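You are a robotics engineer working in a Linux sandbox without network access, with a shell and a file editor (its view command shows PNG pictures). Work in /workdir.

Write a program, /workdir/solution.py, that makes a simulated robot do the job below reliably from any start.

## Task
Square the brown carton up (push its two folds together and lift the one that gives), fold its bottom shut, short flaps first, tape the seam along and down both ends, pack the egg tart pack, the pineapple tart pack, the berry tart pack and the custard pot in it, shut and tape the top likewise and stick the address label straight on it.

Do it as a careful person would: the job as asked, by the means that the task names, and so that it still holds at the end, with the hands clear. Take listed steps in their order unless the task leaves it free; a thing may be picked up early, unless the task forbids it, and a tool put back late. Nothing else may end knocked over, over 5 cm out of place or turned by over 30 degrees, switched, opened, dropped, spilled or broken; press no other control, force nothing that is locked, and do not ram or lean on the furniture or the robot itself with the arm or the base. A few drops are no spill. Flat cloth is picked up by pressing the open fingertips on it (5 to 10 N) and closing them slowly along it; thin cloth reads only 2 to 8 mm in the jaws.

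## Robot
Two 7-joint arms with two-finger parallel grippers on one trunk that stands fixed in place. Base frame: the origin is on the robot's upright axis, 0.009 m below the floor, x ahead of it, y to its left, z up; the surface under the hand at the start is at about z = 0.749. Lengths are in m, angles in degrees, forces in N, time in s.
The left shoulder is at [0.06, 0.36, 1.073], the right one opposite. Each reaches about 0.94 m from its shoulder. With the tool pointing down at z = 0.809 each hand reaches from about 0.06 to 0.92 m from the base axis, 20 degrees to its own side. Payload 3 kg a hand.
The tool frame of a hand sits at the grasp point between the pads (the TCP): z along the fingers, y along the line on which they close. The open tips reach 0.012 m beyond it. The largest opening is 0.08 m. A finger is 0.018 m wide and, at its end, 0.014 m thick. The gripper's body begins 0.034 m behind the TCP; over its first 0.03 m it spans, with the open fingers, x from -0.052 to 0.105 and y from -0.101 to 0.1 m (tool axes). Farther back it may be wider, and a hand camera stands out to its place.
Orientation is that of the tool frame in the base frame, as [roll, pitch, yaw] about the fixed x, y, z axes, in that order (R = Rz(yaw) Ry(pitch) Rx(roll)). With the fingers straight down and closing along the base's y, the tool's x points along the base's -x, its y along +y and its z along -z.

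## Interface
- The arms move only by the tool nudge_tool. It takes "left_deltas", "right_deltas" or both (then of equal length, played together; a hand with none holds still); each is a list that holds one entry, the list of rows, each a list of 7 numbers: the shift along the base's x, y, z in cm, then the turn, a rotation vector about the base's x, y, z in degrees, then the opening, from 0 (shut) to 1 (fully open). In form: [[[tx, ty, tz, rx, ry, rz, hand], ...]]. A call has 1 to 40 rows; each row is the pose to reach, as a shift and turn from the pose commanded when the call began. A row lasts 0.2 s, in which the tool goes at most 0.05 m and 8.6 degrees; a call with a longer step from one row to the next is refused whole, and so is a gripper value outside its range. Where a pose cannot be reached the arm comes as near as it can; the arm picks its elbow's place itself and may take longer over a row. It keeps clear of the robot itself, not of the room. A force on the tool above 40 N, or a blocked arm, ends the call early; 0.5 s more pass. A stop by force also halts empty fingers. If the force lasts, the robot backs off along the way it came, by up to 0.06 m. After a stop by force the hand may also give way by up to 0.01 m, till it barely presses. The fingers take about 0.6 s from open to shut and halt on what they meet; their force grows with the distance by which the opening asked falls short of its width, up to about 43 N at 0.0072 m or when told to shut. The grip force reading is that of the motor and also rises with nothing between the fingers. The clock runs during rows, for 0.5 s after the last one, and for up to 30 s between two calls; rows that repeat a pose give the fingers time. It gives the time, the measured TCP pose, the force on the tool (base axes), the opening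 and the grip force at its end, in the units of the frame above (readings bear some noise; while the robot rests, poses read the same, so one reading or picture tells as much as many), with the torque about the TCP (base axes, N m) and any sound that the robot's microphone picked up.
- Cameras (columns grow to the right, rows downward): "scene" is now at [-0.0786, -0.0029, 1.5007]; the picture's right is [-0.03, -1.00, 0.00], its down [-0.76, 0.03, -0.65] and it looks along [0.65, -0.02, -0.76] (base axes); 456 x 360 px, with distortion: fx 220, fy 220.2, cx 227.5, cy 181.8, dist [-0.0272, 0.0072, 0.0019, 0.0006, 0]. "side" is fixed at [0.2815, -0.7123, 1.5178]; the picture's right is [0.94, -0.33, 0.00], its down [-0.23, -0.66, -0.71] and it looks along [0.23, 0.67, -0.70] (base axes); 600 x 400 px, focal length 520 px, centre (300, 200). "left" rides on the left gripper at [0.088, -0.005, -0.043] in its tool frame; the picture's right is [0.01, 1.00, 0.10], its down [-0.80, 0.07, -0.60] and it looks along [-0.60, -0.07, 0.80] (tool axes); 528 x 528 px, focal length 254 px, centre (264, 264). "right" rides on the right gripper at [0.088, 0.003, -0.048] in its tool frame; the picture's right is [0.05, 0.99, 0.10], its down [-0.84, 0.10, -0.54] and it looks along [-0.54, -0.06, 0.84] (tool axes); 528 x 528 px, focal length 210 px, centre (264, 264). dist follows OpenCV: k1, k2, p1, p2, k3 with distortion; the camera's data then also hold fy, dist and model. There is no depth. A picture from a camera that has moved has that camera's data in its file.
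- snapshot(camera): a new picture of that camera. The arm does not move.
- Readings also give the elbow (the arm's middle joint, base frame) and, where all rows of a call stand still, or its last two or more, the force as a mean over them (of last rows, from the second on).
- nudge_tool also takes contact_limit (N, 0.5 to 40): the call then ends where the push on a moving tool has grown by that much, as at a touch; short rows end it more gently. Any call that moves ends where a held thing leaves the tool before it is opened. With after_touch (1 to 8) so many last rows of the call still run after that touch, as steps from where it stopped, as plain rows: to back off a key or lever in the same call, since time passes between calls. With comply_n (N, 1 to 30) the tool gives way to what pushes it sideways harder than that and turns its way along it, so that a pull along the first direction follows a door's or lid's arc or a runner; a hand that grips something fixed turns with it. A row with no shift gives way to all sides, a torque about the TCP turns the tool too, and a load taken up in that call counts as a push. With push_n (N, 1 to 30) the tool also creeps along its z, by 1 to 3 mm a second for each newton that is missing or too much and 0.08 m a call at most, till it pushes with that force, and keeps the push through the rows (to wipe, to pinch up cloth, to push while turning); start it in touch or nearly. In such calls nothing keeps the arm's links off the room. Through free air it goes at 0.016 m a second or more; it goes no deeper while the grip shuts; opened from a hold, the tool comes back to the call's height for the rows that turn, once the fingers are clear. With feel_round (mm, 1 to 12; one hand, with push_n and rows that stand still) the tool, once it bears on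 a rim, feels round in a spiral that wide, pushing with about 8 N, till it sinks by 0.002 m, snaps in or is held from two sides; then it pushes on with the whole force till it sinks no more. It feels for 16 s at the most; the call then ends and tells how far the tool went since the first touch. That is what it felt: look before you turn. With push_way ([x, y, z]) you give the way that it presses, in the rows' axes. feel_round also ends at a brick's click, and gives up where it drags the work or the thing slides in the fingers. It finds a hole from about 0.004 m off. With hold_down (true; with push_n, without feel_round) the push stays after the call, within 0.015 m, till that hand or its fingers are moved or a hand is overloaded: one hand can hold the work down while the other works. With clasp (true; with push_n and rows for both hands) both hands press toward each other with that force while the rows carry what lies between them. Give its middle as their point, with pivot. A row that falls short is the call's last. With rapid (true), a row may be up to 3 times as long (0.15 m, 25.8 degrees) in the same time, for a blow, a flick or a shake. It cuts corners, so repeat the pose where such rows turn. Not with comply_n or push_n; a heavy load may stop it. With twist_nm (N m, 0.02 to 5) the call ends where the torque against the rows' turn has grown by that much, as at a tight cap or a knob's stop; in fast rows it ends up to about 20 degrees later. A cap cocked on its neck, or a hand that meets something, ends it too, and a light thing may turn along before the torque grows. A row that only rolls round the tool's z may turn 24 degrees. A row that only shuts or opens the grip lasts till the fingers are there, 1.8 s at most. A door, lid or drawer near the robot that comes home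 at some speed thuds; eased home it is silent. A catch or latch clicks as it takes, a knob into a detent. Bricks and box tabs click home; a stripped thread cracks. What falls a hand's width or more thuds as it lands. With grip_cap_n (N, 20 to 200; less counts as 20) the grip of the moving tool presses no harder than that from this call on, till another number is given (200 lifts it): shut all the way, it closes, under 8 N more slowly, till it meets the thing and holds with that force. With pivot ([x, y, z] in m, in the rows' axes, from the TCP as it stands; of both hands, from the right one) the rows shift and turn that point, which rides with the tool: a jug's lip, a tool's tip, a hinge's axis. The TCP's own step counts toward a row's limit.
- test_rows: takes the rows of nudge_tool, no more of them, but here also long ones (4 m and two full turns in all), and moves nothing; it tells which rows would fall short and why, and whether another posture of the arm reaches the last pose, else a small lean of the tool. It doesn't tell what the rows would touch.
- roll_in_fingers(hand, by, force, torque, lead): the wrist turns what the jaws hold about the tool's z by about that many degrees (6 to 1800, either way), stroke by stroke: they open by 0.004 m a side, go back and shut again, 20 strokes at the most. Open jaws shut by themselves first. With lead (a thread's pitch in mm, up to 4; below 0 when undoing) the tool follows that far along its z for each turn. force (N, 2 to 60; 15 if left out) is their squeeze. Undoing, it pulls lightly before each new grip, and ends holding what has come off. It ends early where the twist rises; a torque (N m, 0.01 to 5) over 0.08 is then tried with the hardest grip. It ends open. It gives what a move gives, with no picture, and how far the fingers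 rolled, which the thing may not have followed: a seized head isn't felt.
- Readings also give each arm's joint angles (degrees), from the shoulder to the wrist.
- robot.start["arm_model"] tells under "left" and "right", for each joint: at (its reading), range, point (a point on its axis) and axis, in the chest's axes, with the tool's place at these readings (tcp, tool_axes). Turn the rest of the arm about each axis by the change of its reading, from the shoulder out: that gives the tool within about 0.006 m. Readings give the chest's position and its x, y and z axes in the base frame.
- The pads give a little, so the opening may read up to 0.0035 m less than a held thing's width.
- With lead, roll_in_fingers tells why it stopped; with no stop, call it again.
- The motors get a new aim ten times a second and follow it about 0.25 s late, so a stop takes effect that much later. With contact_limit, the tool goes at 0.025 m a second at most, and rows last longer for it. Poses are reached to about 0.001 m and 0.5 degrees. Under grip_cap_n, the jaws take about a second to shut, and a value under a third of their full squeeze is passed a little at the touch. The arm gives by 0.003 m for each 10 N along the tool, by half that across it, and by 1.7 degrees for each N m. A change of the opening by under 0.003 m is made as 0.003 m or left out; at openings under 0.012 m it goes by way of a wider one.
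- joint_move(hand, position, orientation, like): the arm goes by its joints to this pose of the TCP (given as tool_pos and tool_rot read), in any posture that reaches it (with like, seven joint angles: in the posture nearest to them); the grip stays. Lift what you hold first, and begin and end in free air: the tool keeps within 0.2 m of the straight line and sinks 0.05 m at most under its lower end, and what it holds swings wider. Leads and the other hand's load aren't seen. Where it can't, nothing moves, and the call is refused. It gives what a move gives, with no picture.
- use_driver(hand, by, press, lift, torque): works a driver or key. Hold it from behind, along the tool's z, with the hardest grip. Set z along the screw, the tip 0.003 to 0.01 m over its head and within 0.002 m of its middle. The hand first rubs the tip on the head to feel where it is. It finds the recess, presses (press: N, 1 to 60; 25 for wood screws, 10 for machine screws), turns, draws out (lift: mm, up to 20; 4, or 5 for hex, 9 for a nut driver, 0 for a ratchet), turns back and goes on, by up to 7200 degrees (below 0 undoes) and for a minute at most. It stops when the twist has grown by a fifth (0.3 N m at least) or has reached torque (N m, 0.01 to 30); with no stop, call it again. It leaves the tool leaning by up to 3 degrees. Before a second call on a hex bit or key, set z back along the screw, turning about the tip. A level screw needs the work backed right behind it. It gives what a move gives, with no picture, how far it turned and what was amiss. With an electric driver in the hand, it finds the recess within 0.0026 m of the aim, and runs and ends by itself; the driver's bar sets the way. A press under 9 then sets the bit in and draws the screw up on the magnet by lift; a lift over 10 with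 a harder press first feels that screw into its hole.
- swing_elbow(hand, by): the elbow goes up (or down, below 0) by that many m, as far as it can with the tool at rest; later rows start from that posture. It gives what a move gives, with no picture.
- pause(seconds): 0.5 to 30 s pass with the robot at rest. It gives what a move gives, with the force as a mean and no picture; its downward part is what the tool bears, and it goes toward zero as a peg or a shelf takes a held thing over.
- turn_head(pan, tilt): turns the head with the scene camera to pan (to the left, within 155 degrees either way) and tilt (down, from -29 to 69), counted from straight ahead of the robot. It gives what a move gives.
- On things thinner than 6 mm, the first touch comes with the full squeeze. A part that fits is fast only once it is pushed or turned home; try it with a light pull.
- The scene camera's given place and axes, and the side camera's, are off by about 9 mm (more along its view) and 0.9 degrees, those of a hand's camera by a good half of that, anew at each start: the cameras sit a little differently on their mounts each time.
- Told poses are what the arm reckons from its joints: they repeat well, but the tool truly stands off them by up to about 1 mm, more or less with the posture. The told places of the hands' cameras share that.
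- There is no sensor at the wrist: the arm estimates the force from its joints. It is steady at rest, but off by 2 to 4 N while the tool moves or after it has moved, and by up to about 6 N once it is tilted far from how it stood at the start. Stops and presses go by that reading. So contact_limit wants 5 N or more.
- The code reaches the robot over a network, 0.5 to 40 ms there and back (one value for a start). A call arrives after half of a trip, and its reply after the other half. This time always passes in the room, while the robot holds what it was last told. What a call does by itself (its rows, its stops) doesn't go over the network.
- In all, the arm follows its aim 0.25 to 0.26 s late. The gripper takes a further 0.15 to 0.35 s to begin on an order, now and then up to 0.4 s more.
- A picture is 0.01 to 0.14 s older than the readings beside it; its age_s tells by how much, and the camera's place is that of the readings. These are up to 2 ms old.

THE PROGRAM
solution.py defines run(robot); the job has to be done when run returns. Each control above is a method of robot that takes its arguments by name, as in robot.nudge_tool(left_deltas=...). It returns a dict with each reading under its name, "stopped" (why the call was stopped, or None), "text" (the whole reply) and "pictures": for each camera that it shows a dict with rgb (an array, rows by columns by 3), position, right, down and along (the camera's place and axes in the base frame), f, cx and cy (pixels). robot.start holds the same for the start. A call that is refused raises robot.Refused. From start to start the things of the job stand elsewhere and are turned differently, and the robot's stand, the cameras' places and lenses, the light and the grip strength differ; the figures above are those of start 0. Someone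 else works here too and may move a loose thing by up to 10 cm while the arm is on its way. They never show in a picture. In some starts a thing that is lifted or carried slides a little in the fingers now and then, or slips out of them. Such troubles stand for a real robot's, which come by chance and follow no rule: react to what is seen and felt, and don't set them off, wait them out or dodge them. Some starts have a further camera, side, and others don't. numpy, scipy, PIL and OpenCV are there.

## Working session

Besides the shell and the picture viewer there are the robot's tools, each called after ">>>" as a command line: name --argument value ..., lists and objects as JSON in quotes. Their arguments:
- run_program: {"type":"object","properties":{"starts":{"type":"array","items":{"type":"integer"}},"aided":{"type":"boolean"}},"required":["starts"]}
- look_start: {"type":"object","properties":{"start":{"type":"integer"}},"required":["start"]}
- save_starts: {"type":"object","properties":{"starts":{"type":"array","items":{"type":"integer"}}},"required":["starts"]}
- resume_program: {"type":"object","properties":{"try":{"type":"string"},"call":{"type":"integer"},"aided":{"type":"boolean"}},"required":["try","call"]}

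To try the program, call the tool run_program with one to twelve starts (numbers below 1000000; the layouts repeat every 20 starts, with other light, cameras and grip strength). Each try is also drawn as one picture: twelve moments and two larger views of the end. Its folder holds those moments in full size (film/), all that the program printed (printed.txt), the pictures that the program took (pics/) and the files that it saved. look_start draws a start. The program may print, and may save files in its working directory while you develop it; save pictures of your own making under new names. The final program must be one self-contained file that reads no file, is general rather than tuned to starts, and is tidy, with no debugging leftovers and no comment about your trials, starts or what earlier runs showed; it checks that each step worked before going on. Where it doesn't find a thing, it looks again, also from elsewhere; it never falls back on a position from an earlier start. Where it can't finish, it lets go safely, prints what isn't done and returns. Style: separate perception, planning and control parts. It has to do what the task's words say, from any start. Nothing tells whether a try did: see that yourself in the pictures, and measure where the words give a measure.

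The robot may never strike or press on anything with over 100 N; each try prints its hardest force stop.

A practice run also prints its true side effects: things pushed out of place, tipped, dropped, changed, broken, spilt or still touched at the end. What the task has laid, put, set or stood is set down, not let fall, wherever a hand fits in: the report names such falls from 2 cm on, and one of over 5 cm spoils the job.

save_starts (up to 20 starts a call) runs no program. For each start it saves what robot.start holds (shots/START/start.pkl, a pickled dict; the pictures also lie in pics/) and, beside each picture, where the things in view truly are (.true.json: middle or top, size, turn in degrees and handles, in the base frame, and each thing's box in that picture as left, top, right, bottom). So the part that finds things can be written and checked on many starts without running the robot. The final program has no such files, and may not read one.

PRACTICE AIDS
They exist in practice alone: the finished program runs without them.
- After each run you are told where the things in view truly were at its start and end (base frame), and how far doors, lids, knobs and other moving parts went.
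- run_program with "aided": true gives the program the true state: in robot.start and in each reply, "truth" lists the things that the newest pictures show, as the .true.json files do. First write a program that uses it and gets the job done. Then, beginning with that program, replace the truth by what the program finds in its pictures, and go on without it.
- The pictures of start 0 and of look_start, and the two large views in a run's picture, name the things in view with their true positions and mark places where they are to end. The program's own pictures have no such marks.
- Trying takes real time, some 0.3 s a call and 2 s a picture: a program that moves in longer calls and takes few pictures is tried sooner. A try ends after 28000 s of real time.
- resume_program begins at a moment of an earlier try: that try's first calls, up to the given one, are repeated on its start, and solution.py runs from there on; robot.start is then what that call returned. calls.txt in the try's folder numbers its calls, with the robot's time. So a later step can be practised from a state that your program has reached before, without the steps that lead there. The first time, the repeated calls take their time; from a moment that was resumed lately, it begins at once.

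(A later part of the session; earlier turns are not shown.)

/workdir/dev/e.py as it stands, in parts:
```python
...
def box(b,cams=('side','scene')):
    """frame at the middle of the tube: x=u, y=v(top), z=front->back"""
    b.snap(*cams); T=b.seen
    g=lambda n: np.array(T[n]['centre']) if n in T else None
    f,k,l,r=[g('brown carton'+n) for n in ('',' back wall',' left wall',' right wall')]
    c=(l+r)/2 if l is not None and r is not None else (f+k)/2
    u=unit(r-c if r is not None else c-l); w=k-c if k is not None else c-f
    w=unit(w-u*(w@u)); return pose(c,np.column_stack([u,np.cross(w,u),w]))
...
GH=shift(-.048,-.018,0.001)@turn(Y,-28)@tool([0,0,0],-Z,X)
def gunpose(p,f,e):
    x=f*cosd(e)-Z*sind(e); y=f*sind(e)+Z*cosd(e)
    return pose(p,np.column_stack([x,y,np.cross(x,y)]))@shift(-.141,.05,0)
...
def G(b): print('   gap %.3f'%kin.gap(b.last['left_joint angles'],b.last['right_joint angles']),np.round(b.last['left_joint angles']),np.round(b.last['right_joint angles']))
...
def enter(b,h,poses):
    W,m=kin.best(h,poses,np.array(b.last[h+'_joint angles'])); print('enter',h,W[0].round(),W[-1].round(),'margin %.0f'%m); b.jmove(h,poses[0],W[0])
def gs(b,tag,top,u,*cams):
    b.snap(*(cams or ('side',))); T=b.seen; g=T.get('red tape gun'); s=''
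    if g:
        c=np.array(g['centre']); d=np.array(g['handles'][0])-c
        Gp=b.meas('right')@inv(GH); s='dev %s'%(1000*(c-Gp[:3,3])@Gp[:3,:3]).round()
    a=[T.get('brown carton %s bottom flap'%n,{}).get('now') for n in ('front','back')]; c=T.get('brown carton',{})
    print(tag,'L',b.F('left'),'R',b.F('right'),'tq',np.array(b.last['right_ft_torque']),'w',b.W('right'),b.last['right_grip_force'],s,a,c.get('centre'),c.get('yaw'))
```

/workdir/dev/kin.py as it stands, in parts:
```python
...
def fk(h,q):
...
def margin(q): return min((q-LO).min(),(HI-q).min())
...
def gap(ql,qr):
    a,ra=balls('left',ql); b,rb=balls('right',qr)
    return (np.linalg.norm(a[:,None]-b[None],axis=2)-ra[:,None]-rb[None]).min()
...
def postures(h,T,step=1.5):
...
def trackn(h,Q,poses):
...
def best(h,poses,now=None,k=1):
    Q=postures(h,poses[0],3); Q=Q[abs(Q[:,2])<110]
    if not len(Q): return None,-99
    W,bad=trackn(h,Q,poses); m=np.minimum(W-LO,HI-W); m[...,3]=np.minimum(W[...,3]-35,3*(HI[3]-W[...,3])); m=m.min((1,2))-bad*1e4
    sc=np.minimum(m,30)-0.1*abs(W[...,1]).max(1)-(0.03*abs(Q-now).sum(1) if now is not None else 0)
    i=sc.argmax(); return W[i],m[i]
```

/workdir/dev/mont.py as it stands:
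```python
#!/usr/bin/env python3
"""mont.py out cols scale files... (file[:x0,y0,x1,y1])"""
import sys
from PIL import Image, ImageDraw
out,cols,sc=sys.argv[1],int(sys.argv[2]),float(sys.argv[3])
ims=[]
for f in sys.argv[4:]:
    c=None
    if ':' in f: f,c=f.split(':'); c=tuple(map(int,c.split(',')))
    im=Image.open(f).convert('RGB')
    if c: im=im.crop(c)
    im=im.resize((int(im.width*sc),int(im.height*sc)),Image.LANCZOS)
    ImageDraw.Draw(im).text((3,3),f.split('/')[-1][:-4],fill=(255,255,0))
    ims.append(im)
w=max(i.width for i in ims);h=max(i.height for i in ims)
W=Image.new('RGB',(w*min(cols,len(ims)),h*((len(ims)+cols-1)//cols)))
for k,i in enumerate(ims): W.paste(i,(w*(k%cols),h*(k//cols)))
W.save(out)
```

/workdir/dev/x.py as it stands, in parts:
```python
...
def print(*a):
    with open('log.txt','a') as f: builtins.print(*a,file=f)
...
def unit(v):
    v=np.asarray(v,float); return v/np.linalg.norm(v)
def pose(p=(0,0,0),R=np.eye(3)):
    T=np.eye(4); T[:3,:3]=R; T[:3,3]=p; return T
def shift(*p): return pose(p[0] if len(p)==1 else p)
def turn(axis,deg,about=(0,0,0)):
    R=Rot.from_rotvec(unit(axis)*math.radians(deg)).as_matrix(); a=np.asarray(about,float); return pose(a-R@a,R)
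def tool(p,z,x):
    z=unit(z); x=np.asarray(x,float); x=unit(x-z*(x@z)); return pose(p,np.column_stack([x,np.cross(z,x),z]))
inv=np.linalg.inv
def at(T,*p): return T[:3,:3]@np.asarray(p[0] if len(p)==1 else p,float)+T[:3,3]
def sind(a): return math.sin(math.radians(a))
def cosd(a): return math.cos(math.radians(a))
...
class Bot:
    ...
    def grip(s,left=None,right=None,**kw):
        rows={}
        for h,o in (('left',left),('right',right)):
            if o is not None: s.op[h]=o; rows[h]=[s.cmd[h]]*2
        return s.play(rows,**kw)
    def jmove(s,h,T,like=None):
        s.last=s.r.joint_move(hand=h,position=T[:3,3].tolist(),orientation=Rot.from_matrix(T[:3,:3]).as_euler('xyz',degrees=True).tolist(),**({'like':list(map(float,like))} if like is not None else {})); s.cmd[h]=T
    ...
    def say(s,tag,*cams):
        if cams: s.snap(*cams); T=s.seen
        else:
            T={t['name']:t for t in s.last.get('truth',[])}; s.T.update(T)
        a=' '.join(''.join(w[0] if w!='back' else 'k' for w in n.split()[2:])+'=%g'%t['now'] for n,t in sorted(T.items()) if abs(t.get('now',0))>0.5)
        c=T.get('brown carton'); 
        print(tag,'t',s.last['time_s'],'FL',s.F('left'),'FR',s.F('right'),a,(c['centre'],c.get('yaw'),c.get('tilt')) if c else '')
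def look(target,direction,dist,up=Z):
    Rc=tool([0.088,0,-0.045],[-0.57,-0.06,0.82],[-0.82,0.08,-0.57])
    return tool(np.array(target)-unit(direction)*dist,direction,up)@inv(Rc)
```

```bash
cd /workdir && cat runs/013_start4/solution.py runs/034_start4/solution.py; cat runs/020_start4/solution.py runs/025_start4/solution.py
```

```text
import sys; sys.path.insert(0,'/workdir/dev')
from x import *
def run(robot):
    b=Bot(robot); c=b.T['brown carton']
    C=pose([*c['centre'][:2],c['foot_top_z'][0]])@turn(Z,c['yaw'])
    def L(u,z,lean): return C@shift(u,0,z)@turn(Y,-lean)@tool([0,0,0],-Z,-X)@shift(0.009,0,-0.012)
    def R(u,z,lean,d=0.007): return C@shift(u,0,z)@turn(Y,lean)@tool([0,0,0],-Z,X)@shift(0.009,0,-0.012+d)
    b.op={'left':0.05,'right':0.05}
    b.move(L(-0.135,0.15,0),R(0.29,0.15,0))
    b.move(L(-0.13,0.003,3),R(0.284,0.010,-3),v=0.1)
    sq=0.016
    b.move(L(-0.120+sq/2,0.003,3),R(0.28-sq/2,0.01,-3),v=0.02,hold=1); b.say('sq')
    b.move(right=R(0.28-sq/2,0.03,-3),v=0.03,hold=1); b.say('dz')
    def poses(a,press=0,slide=None):
        s=sq*np.interp(a,[15,40],[1,0]); sl=0.13*(1-cosd(min(a,80))) if slide is None else slide
        r=0.16-press; t=np.interp(a,[0,90],[0,0.004]); ll=np.interp(a,[40,75,100],[3,32,46])
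        return L(-0.12+sl+s/2-t,0.003+np.interp(ll,[3,32,46],[0,.013,.028]),ll),R(0.12+sl-s/2+r*cosd(a)+t,0.004+r*sind(a)+t,np.interp(a,[10,90,130],[-3,-45,-45]))
    P=[poses(a) for a in (15,20,30,45,60,70,80,85,90)]
    b.move([p[0] for p in P],[p[1] for p in P],v=0.05,hold=1); b.say(90)
    for a,pr in ((95,0.002),(100,0.003),(103,0.004),(103,0.005),(103,0.006),(103,0.007)):
        b.move(*poses(a,pr),v=0.05,hold=1); b.say((a,pr))
        if a>102 and b.F('right')[2]>17: break
    b.say(a,'scene')
    b.go('left',shift(-0.02*C[:3,0]+0.0*Z)@b.cmd['left'],v=0.05); b.say('left off')
    b.go('left',shift(-0.17*C[:3,0]+0.22*Z)@b.cmd['left']); b.say('left off')
    for a in (110,120,130,140):
        b.move(right=poses(a,pr*(140-a)/37)[1],v=0.05,hold=1); b.say(a)
    b.say(a,'scene')
    for a in range(130,79,-10):
        b.move(right=poses(a,-0.002)[1],v=0.05,hold=1); b.say(('back',a))
    b.go('right',shift(0.03*C[:3,0]+0.03*Z)@b.cmd['right'],v=0.03); b.say('off','side','scene')
    b.last=robot.pause(seconds=10); b.say('later')
import sys; sys.path.insert(0,'/workdir/dev')
from e import *
def run(robot):
    b=Bot(robot); top,u,w=frame(b); c=top-.0505*Z
    for h,s in (('left',-1),('right',1)):
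        H=shift(c+s*u*.1737+.1*Z)@tool([0,0,0],-s*u*cosd(8)-Z*sind(8),Z); enter(b,h,[shift(.05*Z)@H,shift(-.1*Z-.05*s*u)@H])
    roll(b,c,u,0*Z,0,0,np.array([.535,-.075,c[2]]),0,yaw=27)
    b.move(*[shift(.15*Z)@b.cmd[h] for h in HANDS])
    top,u,w=frame(b); print(top,u)
    H=pose([.499,-.312,.771])@turn(Z,2)@GH
    L=lambda s,h,lean=4: tool(top+s*u+h*Z,-Z*cosd(lean)+u*sind(lean),-u)@shift(0,0,-0.012)
    R=lambda s,h,e: gunpose(top+s*u+h*Z,u,e)@GH
    b.grip(right=0.06,left=0.03)
    enter(b,'right',[shift(0.3*Z)@H,H,shift(0.3*Z)@H,R(.17,.1,70)])
    b.go('right',[shift(0.08*Z)@H]); b.go('right',H,v=0.05); b.grip(right=0)
    b.go('right',shift(0.3*Z)@H,v=0.1)
    enter(b,'left',[L(-0.2,0.12),L(-0.1,0),L(-0.3,0.1)]); b.go('left',L(-0.105,0.07)); b.go('left',L(-0.105,-0.005),v=0.05); b.say('l')
    enter(b,'right',[R(.17,.1,70),R(.136,-.05,115),R(.14,.02,100),R(-.14,.02,45),R(-.14,-.05,40),R(-.14,-.05,65)]); b.go('right',R(.16,-.05,90)); G(b); gs(b,'pre',top,u)
    for p in ((.145,-.05,100),(.131,-.05,100),(.138,-.049,100),(.138,-.03,100),(.138,0,90),(.134,.01,90),(.124,.015,90),(.10,.015,90),(.07,.015,90),(.07,.009,90)):
        b.go('right',R(*p),v=0.03,hold=2); gs(b,p,top,u,'side','right')
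    G(b)
import sys; sys.path.insert(0,'/workdir/dev')
from e import *
def run(robot):
    b=Bot(robot); zt=0.7422
    B=box(b)
    c=B[:3,3]; u=B[:3,0]
    roll(b,c,u,0.04*Z-0.0*B[:3,1],-45,45,np.array([0.47,-0.02,zt+0.1315]),zt)
    B=box(b); print(B)
    for n,t in b.seen.items():
        if 'carton' in n: print(n,t['centre'],t.get('size'))
    c=B[:3,3]; u=B[:3,0]; w=B[:3,2]
    b.op={'left':0.0,'right':0.0}
    b.move(tool(c-0.25*u+0.25*Z,-Z,-X),tool(c+0.25*u+0.25*Z,-Z,-X))
    b.say('end','side','scene')
import sys; sys.path.insert(0,'/workdir/dev')
from e import *
def run(robot):
    b=Bot(robot); shorts(b); longs(b)
    g=b.T['red tape gun']; Gn=pose(g['centre'])@turn(Z,g['yaw']); H=Gn@GH
    b.op['right']=0.06
    b.go('right',[shift(0.25*Z)@H,shift(0.08*Z)@H]); b.go('right',H,v=0.05); b.grip(right=0); print(b.W('right'))
    b.go('right',shift(0.25*Z)@H,v=0.1); b.say('gun','right','side'); print(b.T['red tape gun'],(b.meas('right')@inv(GH))[:3,3])
```

```bash
cd /workdir
cat > solution.py <<'E'
import sys; sys.path.insert(0,'/workdir/dev')
from e import *
def run(robot):
    b=Bot(robot); b.op={'right':0,'left':0.03}
    top=np.array([.541,-.070,.926]); u=unit([cosd(-66.8),sind(-66.8),0]); w=np.cross(Z,u)
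    def R(s,h,e,pry=0):
        H=gunpose(top+s*u+h*Z,u,e)@GH; return turn(w,pry,H[:3,3])@H
    def go(*ps,v=.03):
        b.go('right',[R(*p) for p in ps],v=v,hold=1); gs(b,np.round(ps[-1],3),top,u,'left')
    b.go('left',[shift(0,0,.07)@b.cmd['left'],shift(0.1,.2,.2)@b.cmd['left']])
    V=look(top-.14*u-.04*Z,-w+0.45*u-0.5*Z,0.2)
    b.op['left']=.08
    enter(b,'left',[shift(0,0,.1)@V,V]); b.go('left',V); gs(b,'view',top,u,'left'); G(b)
    go((-.136,-.05,35),v=.08); G(b)
    go((-.146,-.05,35)); 
    go((-.146,-.07,35)); 
    go((-.146,-.09,35)); 
    for s,e in ((-.146,45),(-.146,55),(-.148,65),(-.152,75)): go((s,-.09,e),v=.08); G(b)
    go((-.2,-.07,45),v=.08)
E
```

```text
(no output)
```

>>> resume_program --try "040_start4" --call 123 --aided true

```text
start 4: the program ran to its end; ended at 228 s after 22 calls; force stops 0; side effects: tape gun is still touched; picture: runs/041_start4/film.png
truly, at the start (base frame, m): brown carton middle [0.45, 0.073, 0.744], turned -92.0 degrees; egg tart pack middle [0.281, 0.254, 0.759], turned 102.0 degrees; brown carton inside top [0.405, 0.074, 0.825], turned -92.0 degrees; pineapple tart pack middle [0.394, 0.292, 0.759], turned 51.0 degrees; berry tart pack middle [0.653, 0.063, 0.759], turned -141.0 degrees; custard pot middle [0.586, 0.25, 0.77], turned -138.0 degrees; address label middle [0.822, -0.248, 0.817], turned -107.0 degrees; brown carton back wall middle [0.445, -0.087, 0.753], turned to 178.0 degrees (shut 90.0, open 0.0); brown carton back top flap middle [0.536, -0.09, 0.753], turned to 0.0 degrees (shut 90.0, open 0.0); brown carton right wall middle [0.443, -0.127, 0.746], turned to 2.0 degrees (shut 90.0, open 0.0); brown carton back bottom flap middle [0.353, -0.084, 0.753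], turned to 0.0 degrees (shut 90.0, open 0.0); brown carton right bottom flap middle [0.356, -0.124, 0.746], turned to -0.0 degrees (shut 90.0, open 0.0); brown carton front top flap middle [0.541, 0.07, 0.744], turned to 0.0 degrees (shut 90.0, open 0.0); brown carton left top flap middle [0.539, 0.11, 0.75], turned to 0.0 degrees (shut 90.0, open 0.0); brown carton left wall middle [0.451, 0.113, 0.75], turned to 2.0 degrees (shut 90.0, open 0.0); folded white t-shirt middle [0.446, 0.533, 0.791], turned -87.0 degrees
truly, at the end (base frame, m): brown carton middle [0.481, -0.143, 0.873], turned -67.0 degrees; egg tart pack middle [0.281, 0.254, 0.759], turned 102.0 degrees; brown carton inside top [0.556, -0.111, 0.918], turned -67.0 degrees; pineapple tart pack middle [0.394, 0.292, 0.759], turned 51.0 degrees; berry tart pack middle [0.653, 0.063, 0.759], turned -141.0 degrees; custard pot middle [0.586, 0.25, 0.77], turned -138.0 degrees; address label middle [0.822, -0.248, 0.817], turned -107.0 degrees; red tape gun middle [0.437, 0.173, 0.987], turned -68.0 degrees; brown carton left wall middle [0.51, 0.001, 0.873], turned to 89.6 degrees (shut 90.0, open 0.0); brown carton left bottom flap middle [0.525, -0.037, 0.919], turned to 90.9 degrees (shut 90.0, open 0.0); brown carton left top flap middle [0.51, 0.001, 0.786], turned to -0.0 degrees (shut 90.0, open 0.0); brown carton back bottom flap middle [0.595, -0.096, 0.924], turned to 90.3 degrees (shut 90.0, open 0.0); brown carton back wall middle [0.632, -0.08, 0.873], turned to 90.4 degrees (shut 90.0, open 0.0); brown carton front bottom flap middle [0.519, -0.127, 0.924], turned to 90.3 degrees (shut 90.0, open 0.0); brown carton back top flap middle [0.632, -0.081, 0.782], turned to 1.4 degrees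 (shut 90.0, open 0.0); brown carton right bottom flap middle [0.588, -0.186, 0.919], turned to 91.0 degrees (shut 90.0, open 0.0)
truly, parts that move: brown carton back wall turns from 90 (shut) to 0 (open) degrees: 178 at the start, 90.4 to 178 on the way, 90.4 at the end; brown carton back top flap turns from 90 (shut) to 0 (open) degrees: 0 at the start, 0 to 2 on the way, 1.4 at the end; brown carton right wall turns from 90 (shut) to 0 (open) degrees: 2 at the start, 2 to 89.6 on the way, 89.6 at the end; brown carton back bottom flap turns from 90 (shut) to 0 (open) degrees: 0 at the start, 0 to 90.4 on the way, 90.3 at the end; brown carton right bottom flap turns from 90 (shut) to 0 (open) degrees: -0 at the start, -0 to 91 on the way, 91 at the end; brown carton front top flap turns from 90 (shut) to 0 (open) degrees: 0 at the start, -0.1 to 0.6 on the way, 0.2 at the end; brown carton left top flap turns from 90 (shut) to 0 (open) degrees: 0 at the start, 0 to 0 on the way, -0 at the end; brown carton left wall turns from 90 (shut) to 0 (open) degrees: 2 at the start, 2 to 89.6 on the way, 89.6 at the end
```

```bash
cd /workdir && dev/show; d=$(dev/last); python3 dev/mont.py v/a.png 4 0.9 $(for f in $d/pics/*left.png; do echo $f:80,60,460,440; done)
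```

```text
 ! off left [-0.0004 0.0006 -0.0123] 0.3743054840229895 [-23.7, 29.3, 61.5, 86.6, -25.8, 79.6, -27.8]
enter left [ -43. 6. 61. 116. 27. 71. -125.] [ -37. 18. 58. 123. 19. 56. -124.] margin 81
view L [-1.6 0.4 1.6] R [-0.3 -2.7 -1.6] tq [0.37 0.4 0.19] w 0.0225 19.6 dev [ 2. -3. 1.] [90.4, 90.4] [0.465, -0.103, 0.873] -67.0
 gap 0.069 [ -38. 18. 59. 122. 18. 56. -124.] [105. 18. -44. 120. -86. 46. 82.]
[-0.136 -0.05 35. ] L [-1.4 0.1 0.8] R [ 2.3 -2. -1.6] tq [0.6 0.56 0.05] w 0.0225 20.0 dev [ 3. -3. 1.] [90.4, 90.4] [0.465, -0.103, 0.873] -67.0
 gap 0.066 [ -38. 18. 59. 122. 18. 56. -124.] [107. 27. -43. 115. -82. 50. 75.]
[-0.146 -0.05 35. ] L [-1.4 0.1 1. ] R [ 2.1 -2. -1.5] tq [0.39 0.64 0.02] w 0.0225 19.7 dev [ 2. -2. 1.] [90.4, 90.4] [0.465, -0.103, 0.873] -67.0
[-0.146 -0.07 35. ] L [-1.4 0.1 0.8] R [ 1.9 -2.9 -1.5] tq [0.49 0.49 0.25] w 0.0225 19.5 dev [ 3. -3. 0.] [90.4, 90.4] [0.465, -0.103, 0.873] -67.0
[-0.146 -0.09 35. ] L [-1.5 0.1 0.8] R [ 0.8 -2.1 -0.9] tq [0.47 0.59 0.2 ] w 0.0225 20.6 dev [ 2. -3. 0.] [90.4, 90.4] [0.465, -0.103, 0.873] -67.0
[-0.146 -0.09 45. ] L [-1.2 0.8 -0.3] R [ 2.5 0.3 -1.9] tq [ 0.3 0.56 -0.03] w 0.0225 20.6 dev [ 2. -3. 1.] [90.4, 90.4] [0.465, -0.103, 0.873] -67.0
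 gap 0.068 [ -38. 18. 59. 122. 18. 56. -124.] [104. 25. -43. 118. -86. 45. 86.]
[-0.146 -0.09 55. ] L [-0.9 0.8 -0.7] R [-0.7 -1.9 -4.3] tq [0.41 0.17 0.11] w 0.0225 20.0 dev [ 2. -2. 1.] [90.4, 90.3] [0.468, -0.112, 0.873] -67.0
 gap 0.069 [ -38. 18. 59. 122. 18. 56. -124.] [103. 18. -46. 123. -92. 40. 95.]
[-0.148 -0.09 65. ] L [-1.4 0. 1.6] R [ 1.6 -0.3 -1.5] tq [ 0.31 0.44 -0.14] w 0.0224 19.9 dev [ 2. -3. 1.] [90.4, 90.3] [0.474, -0.127, 0.873] -67.0
 gap 0.069 [ -38. 18. 59. 122. 18. 56. -124.] [101. 12. -47. 126. -98. 35. 104.]
[-0.152 -0.09 75. ] L [-0.9 -0.3 1.9] R [ 0.2 -0.2 -0.4] tq [ 0.18 0.43 -0.02] w 0.0222 20.1 dev [ 3. -2. 1.] [90.3, 90.3] [0.481, -0.143, 0.873] -67.0
 gap 0.068 [ -38. 18. 59. 122. 18. 56. -124.] [ 98. 7. -49. 129. -108. 29. 116.]
 ! {'heard': 'snap'}
[-0.2 -0.07 45. ] L [-0.8 0.2 2. ] R [ 1.2 -1.6 -1.9] tq [0.46 0.38 0.11] w 0.0222 20.0 dev [ 2. -2. 1.] [90.3, 90.3] [0.481, -0.143, 0.873] -67.0
145 228.1 s snapshot
```

View /workdir/v/a.png

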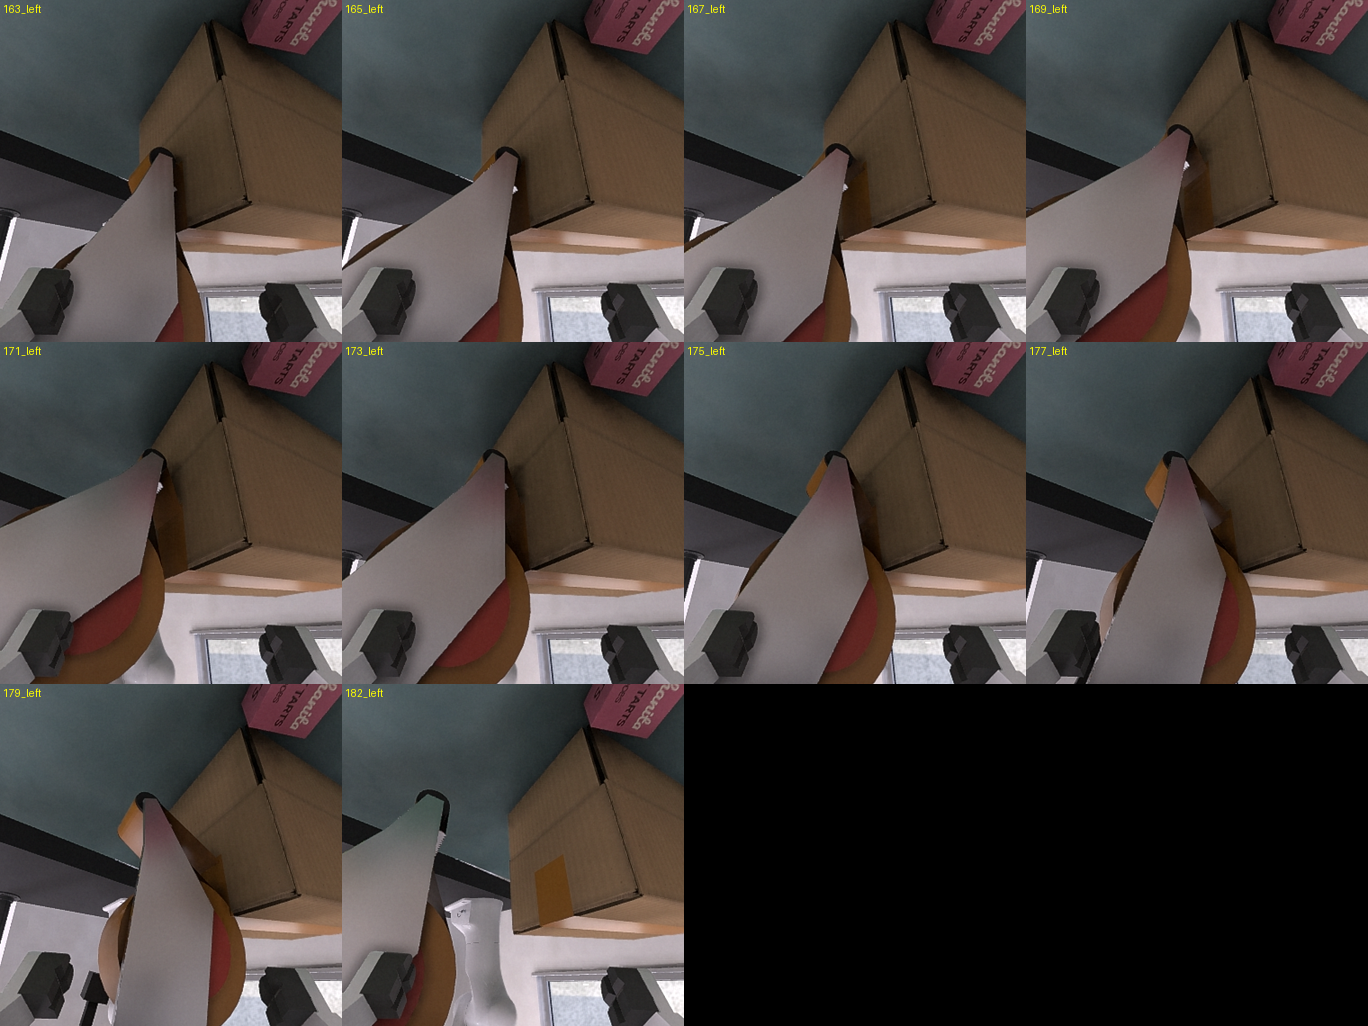

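```bash
cd /workdir
cat > /tmp/t.py <<'E'
import sys; sys.path.insert(0,'/workdir/dev')
from e import *
from builtins import print
top=np.array([.541,-.070,.926]); u=unit([cosd(-66.8),sind(-66.8),0]); w=np.cross(Z,u)
R=lambda s,h,e: gunpose(top+s*u+h*Z,u,e)@GH
W,_=kin.trackn('right',np.array([[106,43,-38,105,-78,60,61.]]),[R(-.134,-.05,12),R(-.134,-.05,45),R(-.134,-.05,75)]); W=W[0][::3]
res=[]
for s in (.04,.10):
  for lat in (0,.05):
    for yaw in range(0,360,45):
        T=tool(top+s*u+lat*w,-Z,u*cosd(yaw)+w*sind(yaw))@shift(0,0,-.012)
        Q=[q for q in kin.postures('left',T,4) if kin.margin(q)>10]
        if not Q: continue
        g=[min(kin.gap(q,r) for r in W) for q in Q]; i=np.argmax(g); res.append((round(g[i],3),s,lat,yaw,Q[i].round()))
for r in sorted(res,key=lambda r:-r[0])[:12]: print(r)
E
python3 /tmp/t.py
```

```text
(np.float64(-0.011), 0.1, 0.05, 90, array([  6.,  67.,  67.,  65., -59.,  81., -93.]))
(np.float64(-0.011), 0.1, 0.05, 270, array([  6.,  67.,  67.,  65., -59.,  81.,  87.]))
(np.float64(-0.012), 0.1, 0, 135, array([  9.,  58.,  58.,  74., -49.,  73., -45.]))
(np.float64(-0.012), 0.1, 0.05, 45, array([   5.,   70.,   71.,   65.,  -64.,   83., -137.]))
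(np.float64(-0.012), 0.1, 0.05, 225, array([  5.,  70.,  71.,  65., -64.,  83.,  43.]))
(np.float64(-0.014), 0.1, 0, 0, array([  10.,   56.,   55.,   74.,  -46.,   72., -181.]))
(np.float64(-0.014), 0.1, 0, 90, array([  7.,  60.,  61.,  74., -52.,  75., -89.]))
(np.float64(-0.014), 0.1, 0, 180, array([ 10.,  56.,  55.,  74., -46.,  72.,  -1.]))
(np.float64(-0.014), 0.1, 0, 270, array([  7.,  60.,  61.,  74., -52.,  75.,  91.]))
(np.float64(-0.015), 0.1, 0, 45, array([  11.,   55.,   52.,   74.,  -43.,   71., -137.]))
(np.float64(-0.015), 0.1, 0, 225, array([ 11.,  55.,  52.,  74., -43.,  71.,  43.]))
(np.float64(-0.015), 0.1, 0.05, 0, array([   4.,   74.,   77.,   64.,  -70.,   86., -181.]))
```

```bash
cd /workdir && cat > solution.py <<'E'
import sys; sys.path.insert(0,'/workdir/dev')
from e import *
def run(robot):
    b=Bot(robot); b.op={'right':0,'left':0.08}
    top=np.array([.556,-.111,.926]); u=unit([cosd(-67),sind(-67),0]); w=np.cross(Z,u)
    def R(s,h,e,pry=0):
        H=gunpose(top+s*u+h*Z,u,e)@GH; return turn(w,pry,H[:3,3])@H
    def go(*ps,v=.03):
        b.go('right',[R(*p) for p in ps],v=v,hold=1); gs(b,np.round(ps[-1],3),top,u,'side')
    b.go('left',shift(0,.2,.1)@b.cmd['left'])
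    b.go('right',[shift(0,0,.15)@b.cmd['right']])
    enter(b,'right',[R(.11,.06,90),R(.11,.01,90),R(.06,.01,160)])
    go((.11,.011,88)); go((.06,.011,88))
    for e in (120,130,135,140,145,150,155):
        go((.06,max(.011,.0298*sind(e-115)-.0015),e,(80-e)/40),v=.08)
    go((.06,.016,155,-3)); go((.06,.014,155,-5)); go((.06,.012,155,-7))
    go((.04,.019,155,-3)); go((.04,.06,130)); go((.0,.15,100),v=.1)
E
```

```text
(no output)
```

>>> resume_program --try "041_start4" --call 145 --aided true

```text
start 4: the program crashed; ended at 231 s after 3 calls; force stops 0; side effects: tape gun is still touched; picture: runs/042_start4/film.png
truly, at the start (base frame, m): brown carton middle [0.45, 0.073, 0.744], turned -92.0 degrees; egg tart pack middle [0.281, 0.254, 0.759], turned 102.0 degrees; brown carton inside top [0.405, 0.074, 0.825], turned -92.0 degrees; pineapple tart pack middle [0.394, 0.292, 0.759], turned 51.0 degrees; berry tart pack middle [0.653, 0.063, 0.759], turned -141.0 degrees; custard pot middle [0.586, 0.25, 0.77], turned -138.0 degrees; address label middle [0.822, -0.248, 0.817], turned -107.0 degrees; brown carton back wall middle [0.445, -0.087, 0.753], turned to 178.0 degrees (shut 90.0, open 0.0); brown carton back top flap middle [0.536, -0.09, 0.753], turned to 0.0 degrees (shut 90.0, open 0.0); brown carton right wall middle [0.443, -0.127, 0.746], turned to 2.0 degrees (shut 90.0, open 0.0); brown carton back bottom flap middle [0.353, -0.084, 0.753], turned to 0.0 degrees (shut 90.0, open 0.0); brown carton right bottom flap middle [0.356, -0.124, 0.746], turned to -0.0 degrees (shut 90.0, open 0.0); brown carton front top flap middle [0.541, 0.07, 0.744], turned to 0.0 degrees (shut 90.0, open 0.0); brown carton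 left top flap middle [0.539, 0.11, 0.75], turned to 0.0 degrees (shut 90.0, open 0.0); brown carton left wall middle [0.451, 0.113, 0.75], turned to 2.0 degrees (shut 90.0, open 0.0); folded white t-shirt middle [0.446, 0.533, 0.791], turned -87.0 degrees
truly, at the end (base frame, m): brown carton middle [0.481, -0.143, 0.873], turned -67.0 degrees; egg tart pack middle [0.281, 0.254, 0.759], turned 102.0 degrees; brown carton inside top [0.556, -0.111, 0.918], turned -67.0 degrees; pineapple tart pack middle [0.394, 0.292, 0.759], turned 51.0 degrees; berry tart pack middle [0.653, 0.063, 0.759], turned -141.0 degrees; custard pot middle [0.586, 0.25, 0.77], turned -138.0 degrees; address label middle [0.822, -0.248, 0.817], turned -107.0 degrees; red tape gun middle [0.437, 0.173, 1.138], turned -68.0 degrees; brown carton left bottom flap middle [0.525, -0.037, 0.919], turned to 90.9 degrees (shut 90.0, open 0.0); folded white t-shirt middle [0.446, 0.533, 0.791], turned -87.0 degrees; brown carton left wall middle [0.51, 0.001, 0.873], turned to 89.6 degrees (shut 90.0, open 0.0); folded white t-shirt middle [0.456, 0.541, 0.771], turned -86.0 degrees; folded white t-shirt middle [0.453, 0.531, 0.751], turned -88.0 degrees; white t-shirt middle [0.775, 0.539, 0.788], its own corners (two of the hem, then the upper outer ends) [[0.876, 0.501, 0.744], [0.843, 0.518, 0.743], [0.87, 0.583, 0.773], [0.87, 0.569, 0.746]], the middle of its top edge [0.716, 0.557, 0.821], 12% lying open; brown carton front bottom flap middle [0.519, -0.127, 0.924], turned to 90.3 degrees (shut 90.0, open 0.0); brown carton back bottom flap middle [0.595, -0.096, 0.924], turned to 90.3 degrees (shut 90.0, open 0.0)
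truly, parts that move: brown carton back wall turns from 90 (shut) to 0 (open) degrees: 178 at the start, 90.4 to 178 on the way, 90.4 at the end; brown carton back top flap turns from 90 (shut) to 0 (open) degrees: 0 at the start, 0 to 1.4 on the way, 1.4 at the end; brown carton right wall turns from 90 (shut) to 0 (open) degrees: 2 at the start, 2 to 89.6 on the way, 89.6 at the end; brown carton back bottom flap turns from 90 (shut) to 0 (open) degrees: 0 at the start, 0 to 90.4 on the way, 90.3 at the end; brown carton right bottom flap turns from 90 (shut) to 0 (open) degrees: -0 at the start, -0 to 91 on the way, 91 at the end; brown carton front top flap turns from 90 (shut) to 0 (open) degrees: 0 at the start, 0 to 0.2 on the way, 0.2 at the end; brown carton left top flap turns from 90 (shut) to 0 (open) degrees: 0 at the start, 0 to 0 on the way, -0 at the end; brown carton left wall turns from 90 (shut) to 0 (open) degrees: 2 at the start, 2 to 89.6 on the way, 89.6 at the end
Traceback (most recent call last):
  File "solution.py", line 12, in run
    enter(b,'right',[R(.11,.06,90),R(.11,.01,90),R(.06,.01,160)])
    ~~~~~^^^^^^^^^^^^^^^^^^^^^^^^^^^^^^^^^^^^^^^^^^^^^^^^^^^^^^^^
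  File "/workdir/dev/e.py", line 61, in enter
    W,m=kin.best(h,poses,np.array(b.last[h+'_joint angles'])); print('enter',h,W[0].round(),W[-1].round(),'margin %.0f'%m); b.jmove(h,poses[0],W[0])
                                                                                                                            ~~~~~~~^^^^^^^^^^^^^^^^^
  File "/workdir/dev/x.py", line 70, in jmove
    s.last=s.r.joint_move(hand=h,position=T[:3,3].tolist(),orientation=Rot.from_matrix(T[:3,:3]).as_euler('xyz',degrees=True).tolist(),**({'like':list(map(float,like))} if like is not None else {})); s.cmd[h]=T
           ~~~~~~~~~~~~~~^^^^^^^^^^^^^^^^^^^^^^^^^^^^^^^^^^^^^^^^^^^^^^^^^^^^^^^^^^^^^^^^^^^^^^^^^^^^^^^^^^^^^^^^^^^^^^^^^^^^^^^^^^^^^^^^^^^^^^^^^^^^^^^^^^^^^^^^^^^^^^^^^^^^^^^^^^^^^^^^^^^^^^^^^^^^^
Refused: it found no way there; nothing moved
```

```bash
cd /workdir && dev/show; d=$(dev/last); python3 dev/mont.py v/a.png 5 1 $(for f in $d/pics/*side.png; do echo $f:200,40,480,320; done)
```

```text
enter right [ 43. -15. -21. 131. 102. -2. -107.] [ 24. 19. -38. 132. 114. 77. -73.] margin 30
147 231.2 s nudge_toolTraceback (most recent call last):
  File "/workdir/dev/mont.py", line 10, in <module>
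    im=Image.open(f).convert('RGB')
       ~~~~~~~~~~^^^
    fp = builtins.open(filename, "rb")
FileNotFoundError: [Errno 2] No such file or directory: '/workdir/runs/042_start4/pics/*side.png'
```

```bash
cd /workdir && cat > /tmp/t.py <<'E'
import sys; sys.path.insert(0,'/workdir/dev')
from e import *
from builtins import print
top=np.array([.556,-.111,.926]); u=unit([cosd(-66.8),sind(-66.8),0]); w=np.cross(Z,u)
R=lambda s,h,e: gunpose(top+s*u+h*Z,u,e)@GH
q=np.array([[106,43,-38,105,-78,60,61.]])
W,_=kin.trackn('right',q,[kin.fk('right',q[0])[0],R(-.134,.05,45),R(.11,.02,90),R(.06,.02,120),R(.06,.02,155)]); print(W[0][::2].round(),_)
E
python3 /tmp/t.py; sed -i "s/^    enter(b,'right',\[R(.11,.06,90).*/    b.go('right',R(.11,.06,88))/" solution.py
```

```text
[[ 106.   43.  -38.  105.  -78.   60.   61.]
 [ 107.   33.  -41.  112.  -81.   57.   65.]
 [ 108.   23.  -45.  117.  -85.   54.   68.]
 [ 109.   12.  -48.  121.  -88.   53.   70.]
 [ 110.    0.  -49.  124.  -91.   53.   70.]
 [ 107.  -10.  -52.  131.  -98.   50.   75.]
 [ 102.  -20.  -54.  136. -106.   47.   78.]
 [  97.  -28.  -57.  139. -111.   41.   80.]
 [  93.  -35.  -62.  140. -116.   35.   81.]
 [  90.  -40.  -68.  139. -118.   27.   79.]
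 [  88.  -44.  -75.  136. -117.   19.   75.]
 [  89.  -48.  -82.  134. -114.   11.   74.]
 [  92.  -54.  -90.  132. -110.    4.   74.]
 [  95.  -58. -100.  130. -102.   -5.   72.]
 [ 106.  -52. -116.  124.  -98.  -25.   80.]
 [ 113.  -58. -126.  115. -104.  -36.   93.]] [0.0017]
```

```bash
cd /workdir && cat >> dev/e.py <<'E'
def jpath(b,h,q1,step=70):
    q0=np.array(b.last[h+'_joint angles']); n=int(abs(q1-q0).max()/step)+1
    for i in range(1,n+1):
        q=q0+(q1-q0)*i/n; T=kin.fk(h,q)[0]; b.jmove(h,T,q); print('  jp',T[:3,3],q.round(),np.round(b.last[h+'_joint angles']),b.last['time_s'])
E
cat > /tmp/t.py <<'E'
import sys; sys.path.insert(0,'/workdir/dev')
from e import *
from builtins import print
top=np.array([.541,-.07,.926]); u=unit([cosd(-66.8),sind(-66.8),0]); w=np.cross(Z,u)
R=lambda s,h,e: gunpose(top+s*u+h*Z,u,e)@GH
q=np.array([[106,43,-38,105,-78,60,61.]])
W,_=kin.trackn('right',q,[kin.fk('right',q[0])[0],R(-.2,.08,45)]); q0=W[0,-1]; q1=np.array([43,-15,-21,131,102,-2,-107])
for t in np.linspace(0,1,9):
    q=q0+(q1-q0)*t; T=kin.fk('right',q)[0]; print(q.round(),T[:3,3],at(T@inv(GH),.141,-.05,0))
E
python3 /tmp/t.py
```

```text
[108.  14. -42. 108. -75.  54.  62.] [0.4176 0.2155 1.1623] [0.4622 0.1138 1.006 ]
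[100.  10. -40. 111. -53.  47.  41.] [0.4392 0.1783 1.1254] [0.4277 0.0649 0.9712]
[ 92.   6. -37. 114. -30.  40.  20.] [0.4565 0.1531 1.1162] [0.4091 0.0471 0.9637]
[ 84.   3. -34. 116.  -8.  33.  -1.] [0.4837 0.1284 1.1307] [0.4176 0.0442 0.9717]
[ 76.  -1. -32. 119.  14.  26. -23.] [0.524  0.0902 1.1583] [0.4535 0.0396 0.9874]
[ 67.  -4. -29. 122.  36.  19. -44.] [0.5701 0.0293 1.1857] [0.5088 0.0164 1.0046]
[ 59.  -8. -26. 125.  58.  12. -65.] [ 0.6081 -0.0542  1.2016] [ 0.5668 -0.0369  1.0153]
[ 51. -11. -24. 128.  80.   5. -86.] [ 0.6247 -0.15    1.1996] [ 0.6045 -0.1186  1.0116]
[  43.  -15.  -21.  131.  102.   -2. -107.] [ 0.6127 -0.2414  1.1799] [ 0.6027 -0.2109  0.9909]
```

```bash
cd /workdir && tail -5 dev/e.py && cat solution.py && ls runs | tail -3
```

```text
    print(tag,'L',b.F('left'),'R',b.F('right'),'tq',np.array(b.last['right_ft_torque']),'w',b.W('right'),b.last['right_grip_force'],s,a,c.get('centre'),c.get('yaw'))
def jpath(b,h,q1,step=70):
    q0=np.array(b.last[h+'_joint angles']); n=int(abs(q1-q0).max()/step)+1
    for i in range(1,n+1):
        q=q0+(q1-q0)*i/n; T=kin.fk(h,q)[0]; b.jmove(h,T,q); print('  jp',T[:3,3],q.round(),np.round(b.last[h+'_joint angles']),b.last['time_s'])
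import sys; sys.path.insert(0,'/workdir/dev')
from e import *
def run(robot):
    b=Bot(robot); b.op={'right':0,'left':0.08}
    top=np.array([.556,-.111,.926]); u=unit([cosd(-67),sind(-67),0]); w=np.cross(Z,u)
    def R(s,h,e,pry=0):
        H=gunpose(top+s*u+h*Z,u,e)@GH; return turn(w,pry,H[:3,3])@H
    def go(*ps,v=.03):
        b.go('right',[R(*p) for p in ps],v=v,hold=1); gs(b,np.round(ps[-1],3),top,u,'side')
    b.go('left',shift(0,.2,.1)@b.cmd['left'])
    b.go('right',[shift(0,0,.15)@b.cmd['right']])
    b.go('right',R(.11,.06,88))
    go((.11,.011,88)); go((.06,.011,88))
    for e in (120,130,135,140,145,150,155):
        go((.06,max(.011,.0298*sind(e-115)-.0015),e,(80-e)/40),v=.08)
    go((.06,.016,155,-3)); go((.06,.014,155,-5)); go((.06,.012,155,-7))
    go((.04,.019,155,-3)); go((.04,.06,130)); go((.0,.15,100),v=.1)
040_start4
041_start4
042_start4
```

```bash
cd /workdir && python3 - <<'E'
s=open('solution.py').read()
s=s.replace("    b.go('right',R(.11,.06,88))\n","    W,m=kin.best('right',[R(.11,.1,90),R(.11,.01,90),R(.06,.01,160)],np.array(b.last['right_joint angles'])); jpath(b,'right',W[0])\n").replace("shift(0,0,.15)@b.cmd['right']","shift(0,0,.2)@b.cmd['right']")
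open('solution.py','w').write(s)
E
```

```text
(no output)
```

>>> resume_program --try "041_start4" --call 145 --aided true

```text
start 4: the program ran to its end; ended at 265 s after 35 calls; force stops 0; side effects: tape gun is still touched; picture: runs/043_start4/film.png
truly, at the start (base frame, m): brown carton middle [0.45, 0.073, 0.744], turned -92.0 degrees; egg tart pack middle [0.281, 0.254, 0.759], turned 102.0 degrees; brown carton inside top [0.405, 0.074, 0.825], turned -92.0 degrees; pineapple tart pack middle [0.394, 0.292, 0.759], turned 51.0 degrees; berry tart pack middle [0.653, 0.063, 0.759], turned -141.0 degrees; custard pot middle [0.586, 0.25, 0.77], turned -138.0 degrees; address label middle [0.822, -0.248, 0.817], turned -107.0 degrees; brown carton back wall middle [0.445, -0.087, 0.753], turned to 178.0 degrees (shut 90.0, open 0.0); brown carton back top flap middle [0.536, -0.09, 0.753], turned to 0.0 degrees (shut 90.0, open 0.0); brown carton right wall middle [0.443, -0.127, 0.746], turned to 2.0 degrees (shut 90.0, open 0.0); brown carton back bottom flap middle [0.353, -0.084, 0.753], turned to 0.0 degrees (shut 90.0, open 0.0); brown carton right bottom flap middle [0.356, -0.124, 0.746], turned to -0.0 degrees (shut 90.0, open 0.0); brown carton front top flap middle [0.541, 0.07, 0.744], turned to 0.0 degrees (shut 90.0, open 0.0); brown carton left top flap middle [0.539, 0.11, 0.75], turned to 0.0 degrees (shut 90.0, open 0.0); brown carton left wall middle [0.451, 0.113, 0.75], turned to 2.0 degrees (shut 90.0, open 0.0); folded white t-shirt middle [0.446, 0.533, 0.791], turned -87.0 degrees
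truly, at the end (base frame, m): brown carton middle [0.465, -0.111, 0.873], turned -66.0 degrees; egg tart pack middle [0.281, 0.254, 0.759], turned 102.0 degrees; brown carton inside top [0.54, -0.078, 0.918], turned -66.0 degrees; pineapple tart pack middle [0.394, 0.292, 0.759], turned 51.0 degrees; berry tart pack middle [0.653, 0.063, 0.759], turned -141.0 degrees; custard pot middle [0.586, 0.25, 0.77], turned -138.0 degrees; address label middle [0.822, -0.248, 0.817], turned -107.0 degrees; red tape gun middle [0.583, -0.177, 1.205], turned 117.0 degrees; brown carton right bottom flap middle [0.574, -0.152, 0.92], turned to 90.9 degrees (shut 90.0, open 0.0); brown carton front bottom flap middle [0.503, -0.094, 0.924], turned to 90.3 degrees (shut 90.0, open 0.0); brown carton back bottom flap middle [0.578, -0.062, 0.924], turned to 90.3 degrees (shut 90.0, open 0.0); brown carton left wall middle [0.491, 0.033, 0.873], turned to 89.6 degrees (shut 90.0, open 0.0); brown carton left bottom flap middle [0.507, -0.004, 0.92], turned to 90.7 degrees (shut 90.0, open 0.0); folded white t-shirt middle [0.446, 0.533, 0.791], turned -87.0 degrees; brown carton right wall middle [0.59, -0.189, 0.873], turned to 89.6 degrees (shut 90.0, open 0.0); folded white t-shirt middle [0.456, 0.541, 0.771], turned -86.0 degrees
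truly, parts that move: brown carton back wall turns from 90 (shut) to 0 (open) degrees: 178 at the start, 90.4 to 178 on the way, 90.4 at the end; brown carton back top flap turns from 90 (shut) to 0 (open) degrees: 0 at the start, 0 to 1.4 on the way, 0.9 at the end; brown carton right wall turns from 90 (shut) to 0 (open) degrees: 2 at the start, 2 to 89.6 on the way, 89.6 at the end; brown carton back bottom flap turns from 90 (shut) to 0 (open) degrees: 0 at the start, 0 to 90.4 on the way, 90.3 at the end; brown carton right bottom flap turns from 90 (shut) to 0 (open) degrees: -0 at the start, -0 to 91 on the way, 90.9 at the end; brown carton front top flap turns from 90 (shut) to 0 (open) degrees: 0 at the start, 0 to 0.5 on the way, 0.5 at the end; brown carton left top flap turns from 90 (shut) to 0 (open) degrees: 0 at the start, 0 to 0 on the way, -0 at the end; brown carton left wall turns from 90 (shut) to 0 (open) degrees: 2 at the start, 2 to 89.6 on the way, 89.6 at the end
```

```bash
cd /workdir && dev/show; d=$(dev/last); python3 dev/mont.py v/a.png 5 1 $(for f in $d/pics/*side.png; do echo $f:200,40,480,320; done)
```

```text
 jp [0.4802 0.1237 1.1507] [ 79. 1. -28. 115. -24. 39. 12.] [ 92. 1. -41. 115. -24. 39. 12.] 233.4
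 jp [ 0.5697 -0.0036 1.2026] [ 51. -8. -15. 125. 26. 20. -33.] [ 51. -8. -15. 125. 24. 20. -32.] 235.5
 jp [ 0.6106 -0.2421 1.215 ] [ 23. -18. -3. 135. 75. 2. -77.] [ 23. -18. -3. 136. 73. 2. -75.] 237.5
 ! {'heard': 'rip'}
[ 0.11 0.011 88. ] L [-1. -1.5 1. ] R [ 2.4 -1.7 6.5] tq [0.33 0.26 0.12] w 0.022 20.1 dev [ 3. -2. 1.] [90.3, 90.3] [0.481, -0.143, 0.873] -67.0
 ! {'heard': 'rip, rip'}
[ 0.06 0.011 88. ] L [-1.2 -1.6 0.6] R [ 1.8 -3.9 7.9] tq [0.46 0.33 0.19] w 0.022 20.9 dev [ 3. -1. 0.] [90.3, 90.4] [0.481, -0.143, 0.873] -67.0
[ 0.06 0.011 120. -1. ] L [-1.4 -0.1 0.2] R [ 0.5 -0.8 1. ] tq [0.32 0.34 0.21] w 0.0224 20.0 dev [ 3. -2. 1.] [90.3, 90.4] [0.481, -0.143, 0.873] -67.0
[ 0.06 0.011 130. -1.25 ] L [-1.8 1.2 0.1] R [ 2. -0.9 4.7] tq [0.28 0.51 0.28] w 0.0224 19.9 dev [ 3. -2. 1.] [90.3, 90.3] [0.481, -0.143, 0.873] -67.0
[ 0.06 0.011 135. -1.375] L [-1.9 0.8 0.4] R [ 2.8 -0.9 4.9] tq [0.17 0.57 0.06] w 0.0224 20.2 dev [ 3. -3. 1.] [90.3, 90.3] [0.481, -0.143, 0.873] -67.0
 ! {'heard': 'snap'}
[ 0.06 0.011 140. -1.5 ] L [ 0.5 0.3 -0.8] R [ 3.7 -2.7 7.8] tq [0.27 0.33 0.24] w 0.0224 19.8 dev [ 3. -3. 0.] [90.3, 90.3] [0.481, -0.143, 0.873] -67.0
[ 0.06 0.013 145. -1.625] L [-1.8 0.4 1.7] R [ 1.6 -4.5 6.8] tq [0.35 0.53 0.45] w 0.0224 20.2 dev [ 3. -2. -0.] [90.3, 90.3] [0.478, -0.136, 0.873] -67.0
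[ 0.06 0.016 150. -1.75 ] L [-0.7 -1. 2.8] R [ 2.9 -3. 3.8] tq [0.77 0.32 0.25] w 0.0224 19.8 dev [ 3. -2. -0.] [90.3, 90.3] [0.475, -0.133, 0.873] -66.0
[ 0.06 0.018 155. -1.875] L [-0.5 -1.5 1.3] R [ 3. -3.6 3.8] tq [0.59 0.19 0.51] w 0.0225 20.0 dev [ 3. -3. 0.] [90.3, 90.3] [0.473, -0.129, 0.873] -66.0
[ 0.06 0.016 155. -3. ] L [-0.5 -1.4 1.4] R [ 3.6 -4.8 6.4] tq [0.64 0.38 0.39] w 0.0229 20.1 dev [ 3. -3. 1.] [90.3, 90.3] [0.473, -0.129, 0.873] -66.0
[ 0.06 0.014 155. -5. ] L [-0.9 -1.2 1. ] R [ 3.4 -3.9 7.2] tq [0.63 0.37 0.42] w 0.0237 20.4 dev [ 3. -6. -0.] [90.3, 90.3] [0.473, -0.129, 0.873] -66.0
[ 0.06 0.012 155. -7. ] L [-1.1 -1.2 1. ] R [ 3.1 -5. 7.4] tq [0.81 0.25 0.26] w 0.025 20.1 dev [ 3. -8. 0.] [90.3, 90.3] [0.473, -0.129, 0.873] -66.0
[ 0.04 0.019 155. -3. ] L [-0.7 -0.8 1.9] R [ 3.4 -1.8 1.5] tq [0.04 0.23 0.46] w 0.023 20.3 dev [ 3. -4. 0.] [90.3, 90.3] [0.465, -0.111, 0.873] -66.0
[ 0.04 0.06 130. ] L [-0.3 -0.7 1.8] R [ 1.6 -3.8 -2.1] tq [0. 0.2 0.44] w 0.022 19.5 dev [ 2. -1. 1.] [90.3, 90.3] [0.465, -0.111, 0.873] -66.0
[ 0. 0.15 100. ] L [-0.8 -0.3 1.8] R [ 1.7 -2.2 -3.2] tq [-0.03 0.28 0.18] w 0.022 20.5 dev [ 2. -2. 1.] [90.3, 90.3] [0.465, -0.111, 0.873] -66.0
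180 264.8 s snapshot
```

```bash
cd /workdir
cat > solution.py <<'E'
import sys; sys.path.insert(0,'/workdir/dev')
from e import *
def run(robot):
    b=Bot(robot); b.op={'right':0,'left':0.08}
    H=pose([.499,-.312,.771])@turn(Z,2)@GH
    W,m=kin.best('right',[shift(0,0,.3)@H,H],np.array(b.last['right_joint angles'])); jpath(b,'right',W[0])
    b.go('right',shift(0,0,.03)@H); b.go('right',shift(0,0,-.003)@H,v=.03,contact_limit=6); b.say('down'); b.grip(right=.06); b.go('right',shift(0,0,.25)@H); b.say('up','side'); print(b.T['red tape gun'])
    c=np.array([0.822,-0.248,0.817]); a=np.array([cosd(-17),sind(-17),0]); n=np.cross(Z,a)
    for d,dist in ((a*.6-Z,.2),(a-.8*Z,.17),(n+.3*a-.8*Z,.17)):
        V=look(c-.03*a,d,dist); b.go('right',V); b.say('look','right')
    for k,t in b.T.items():
        if 'label' in k: print(t)
    b.go('right',shift(-.1,0,.15)@V)
E
```

```text
(no output)
```

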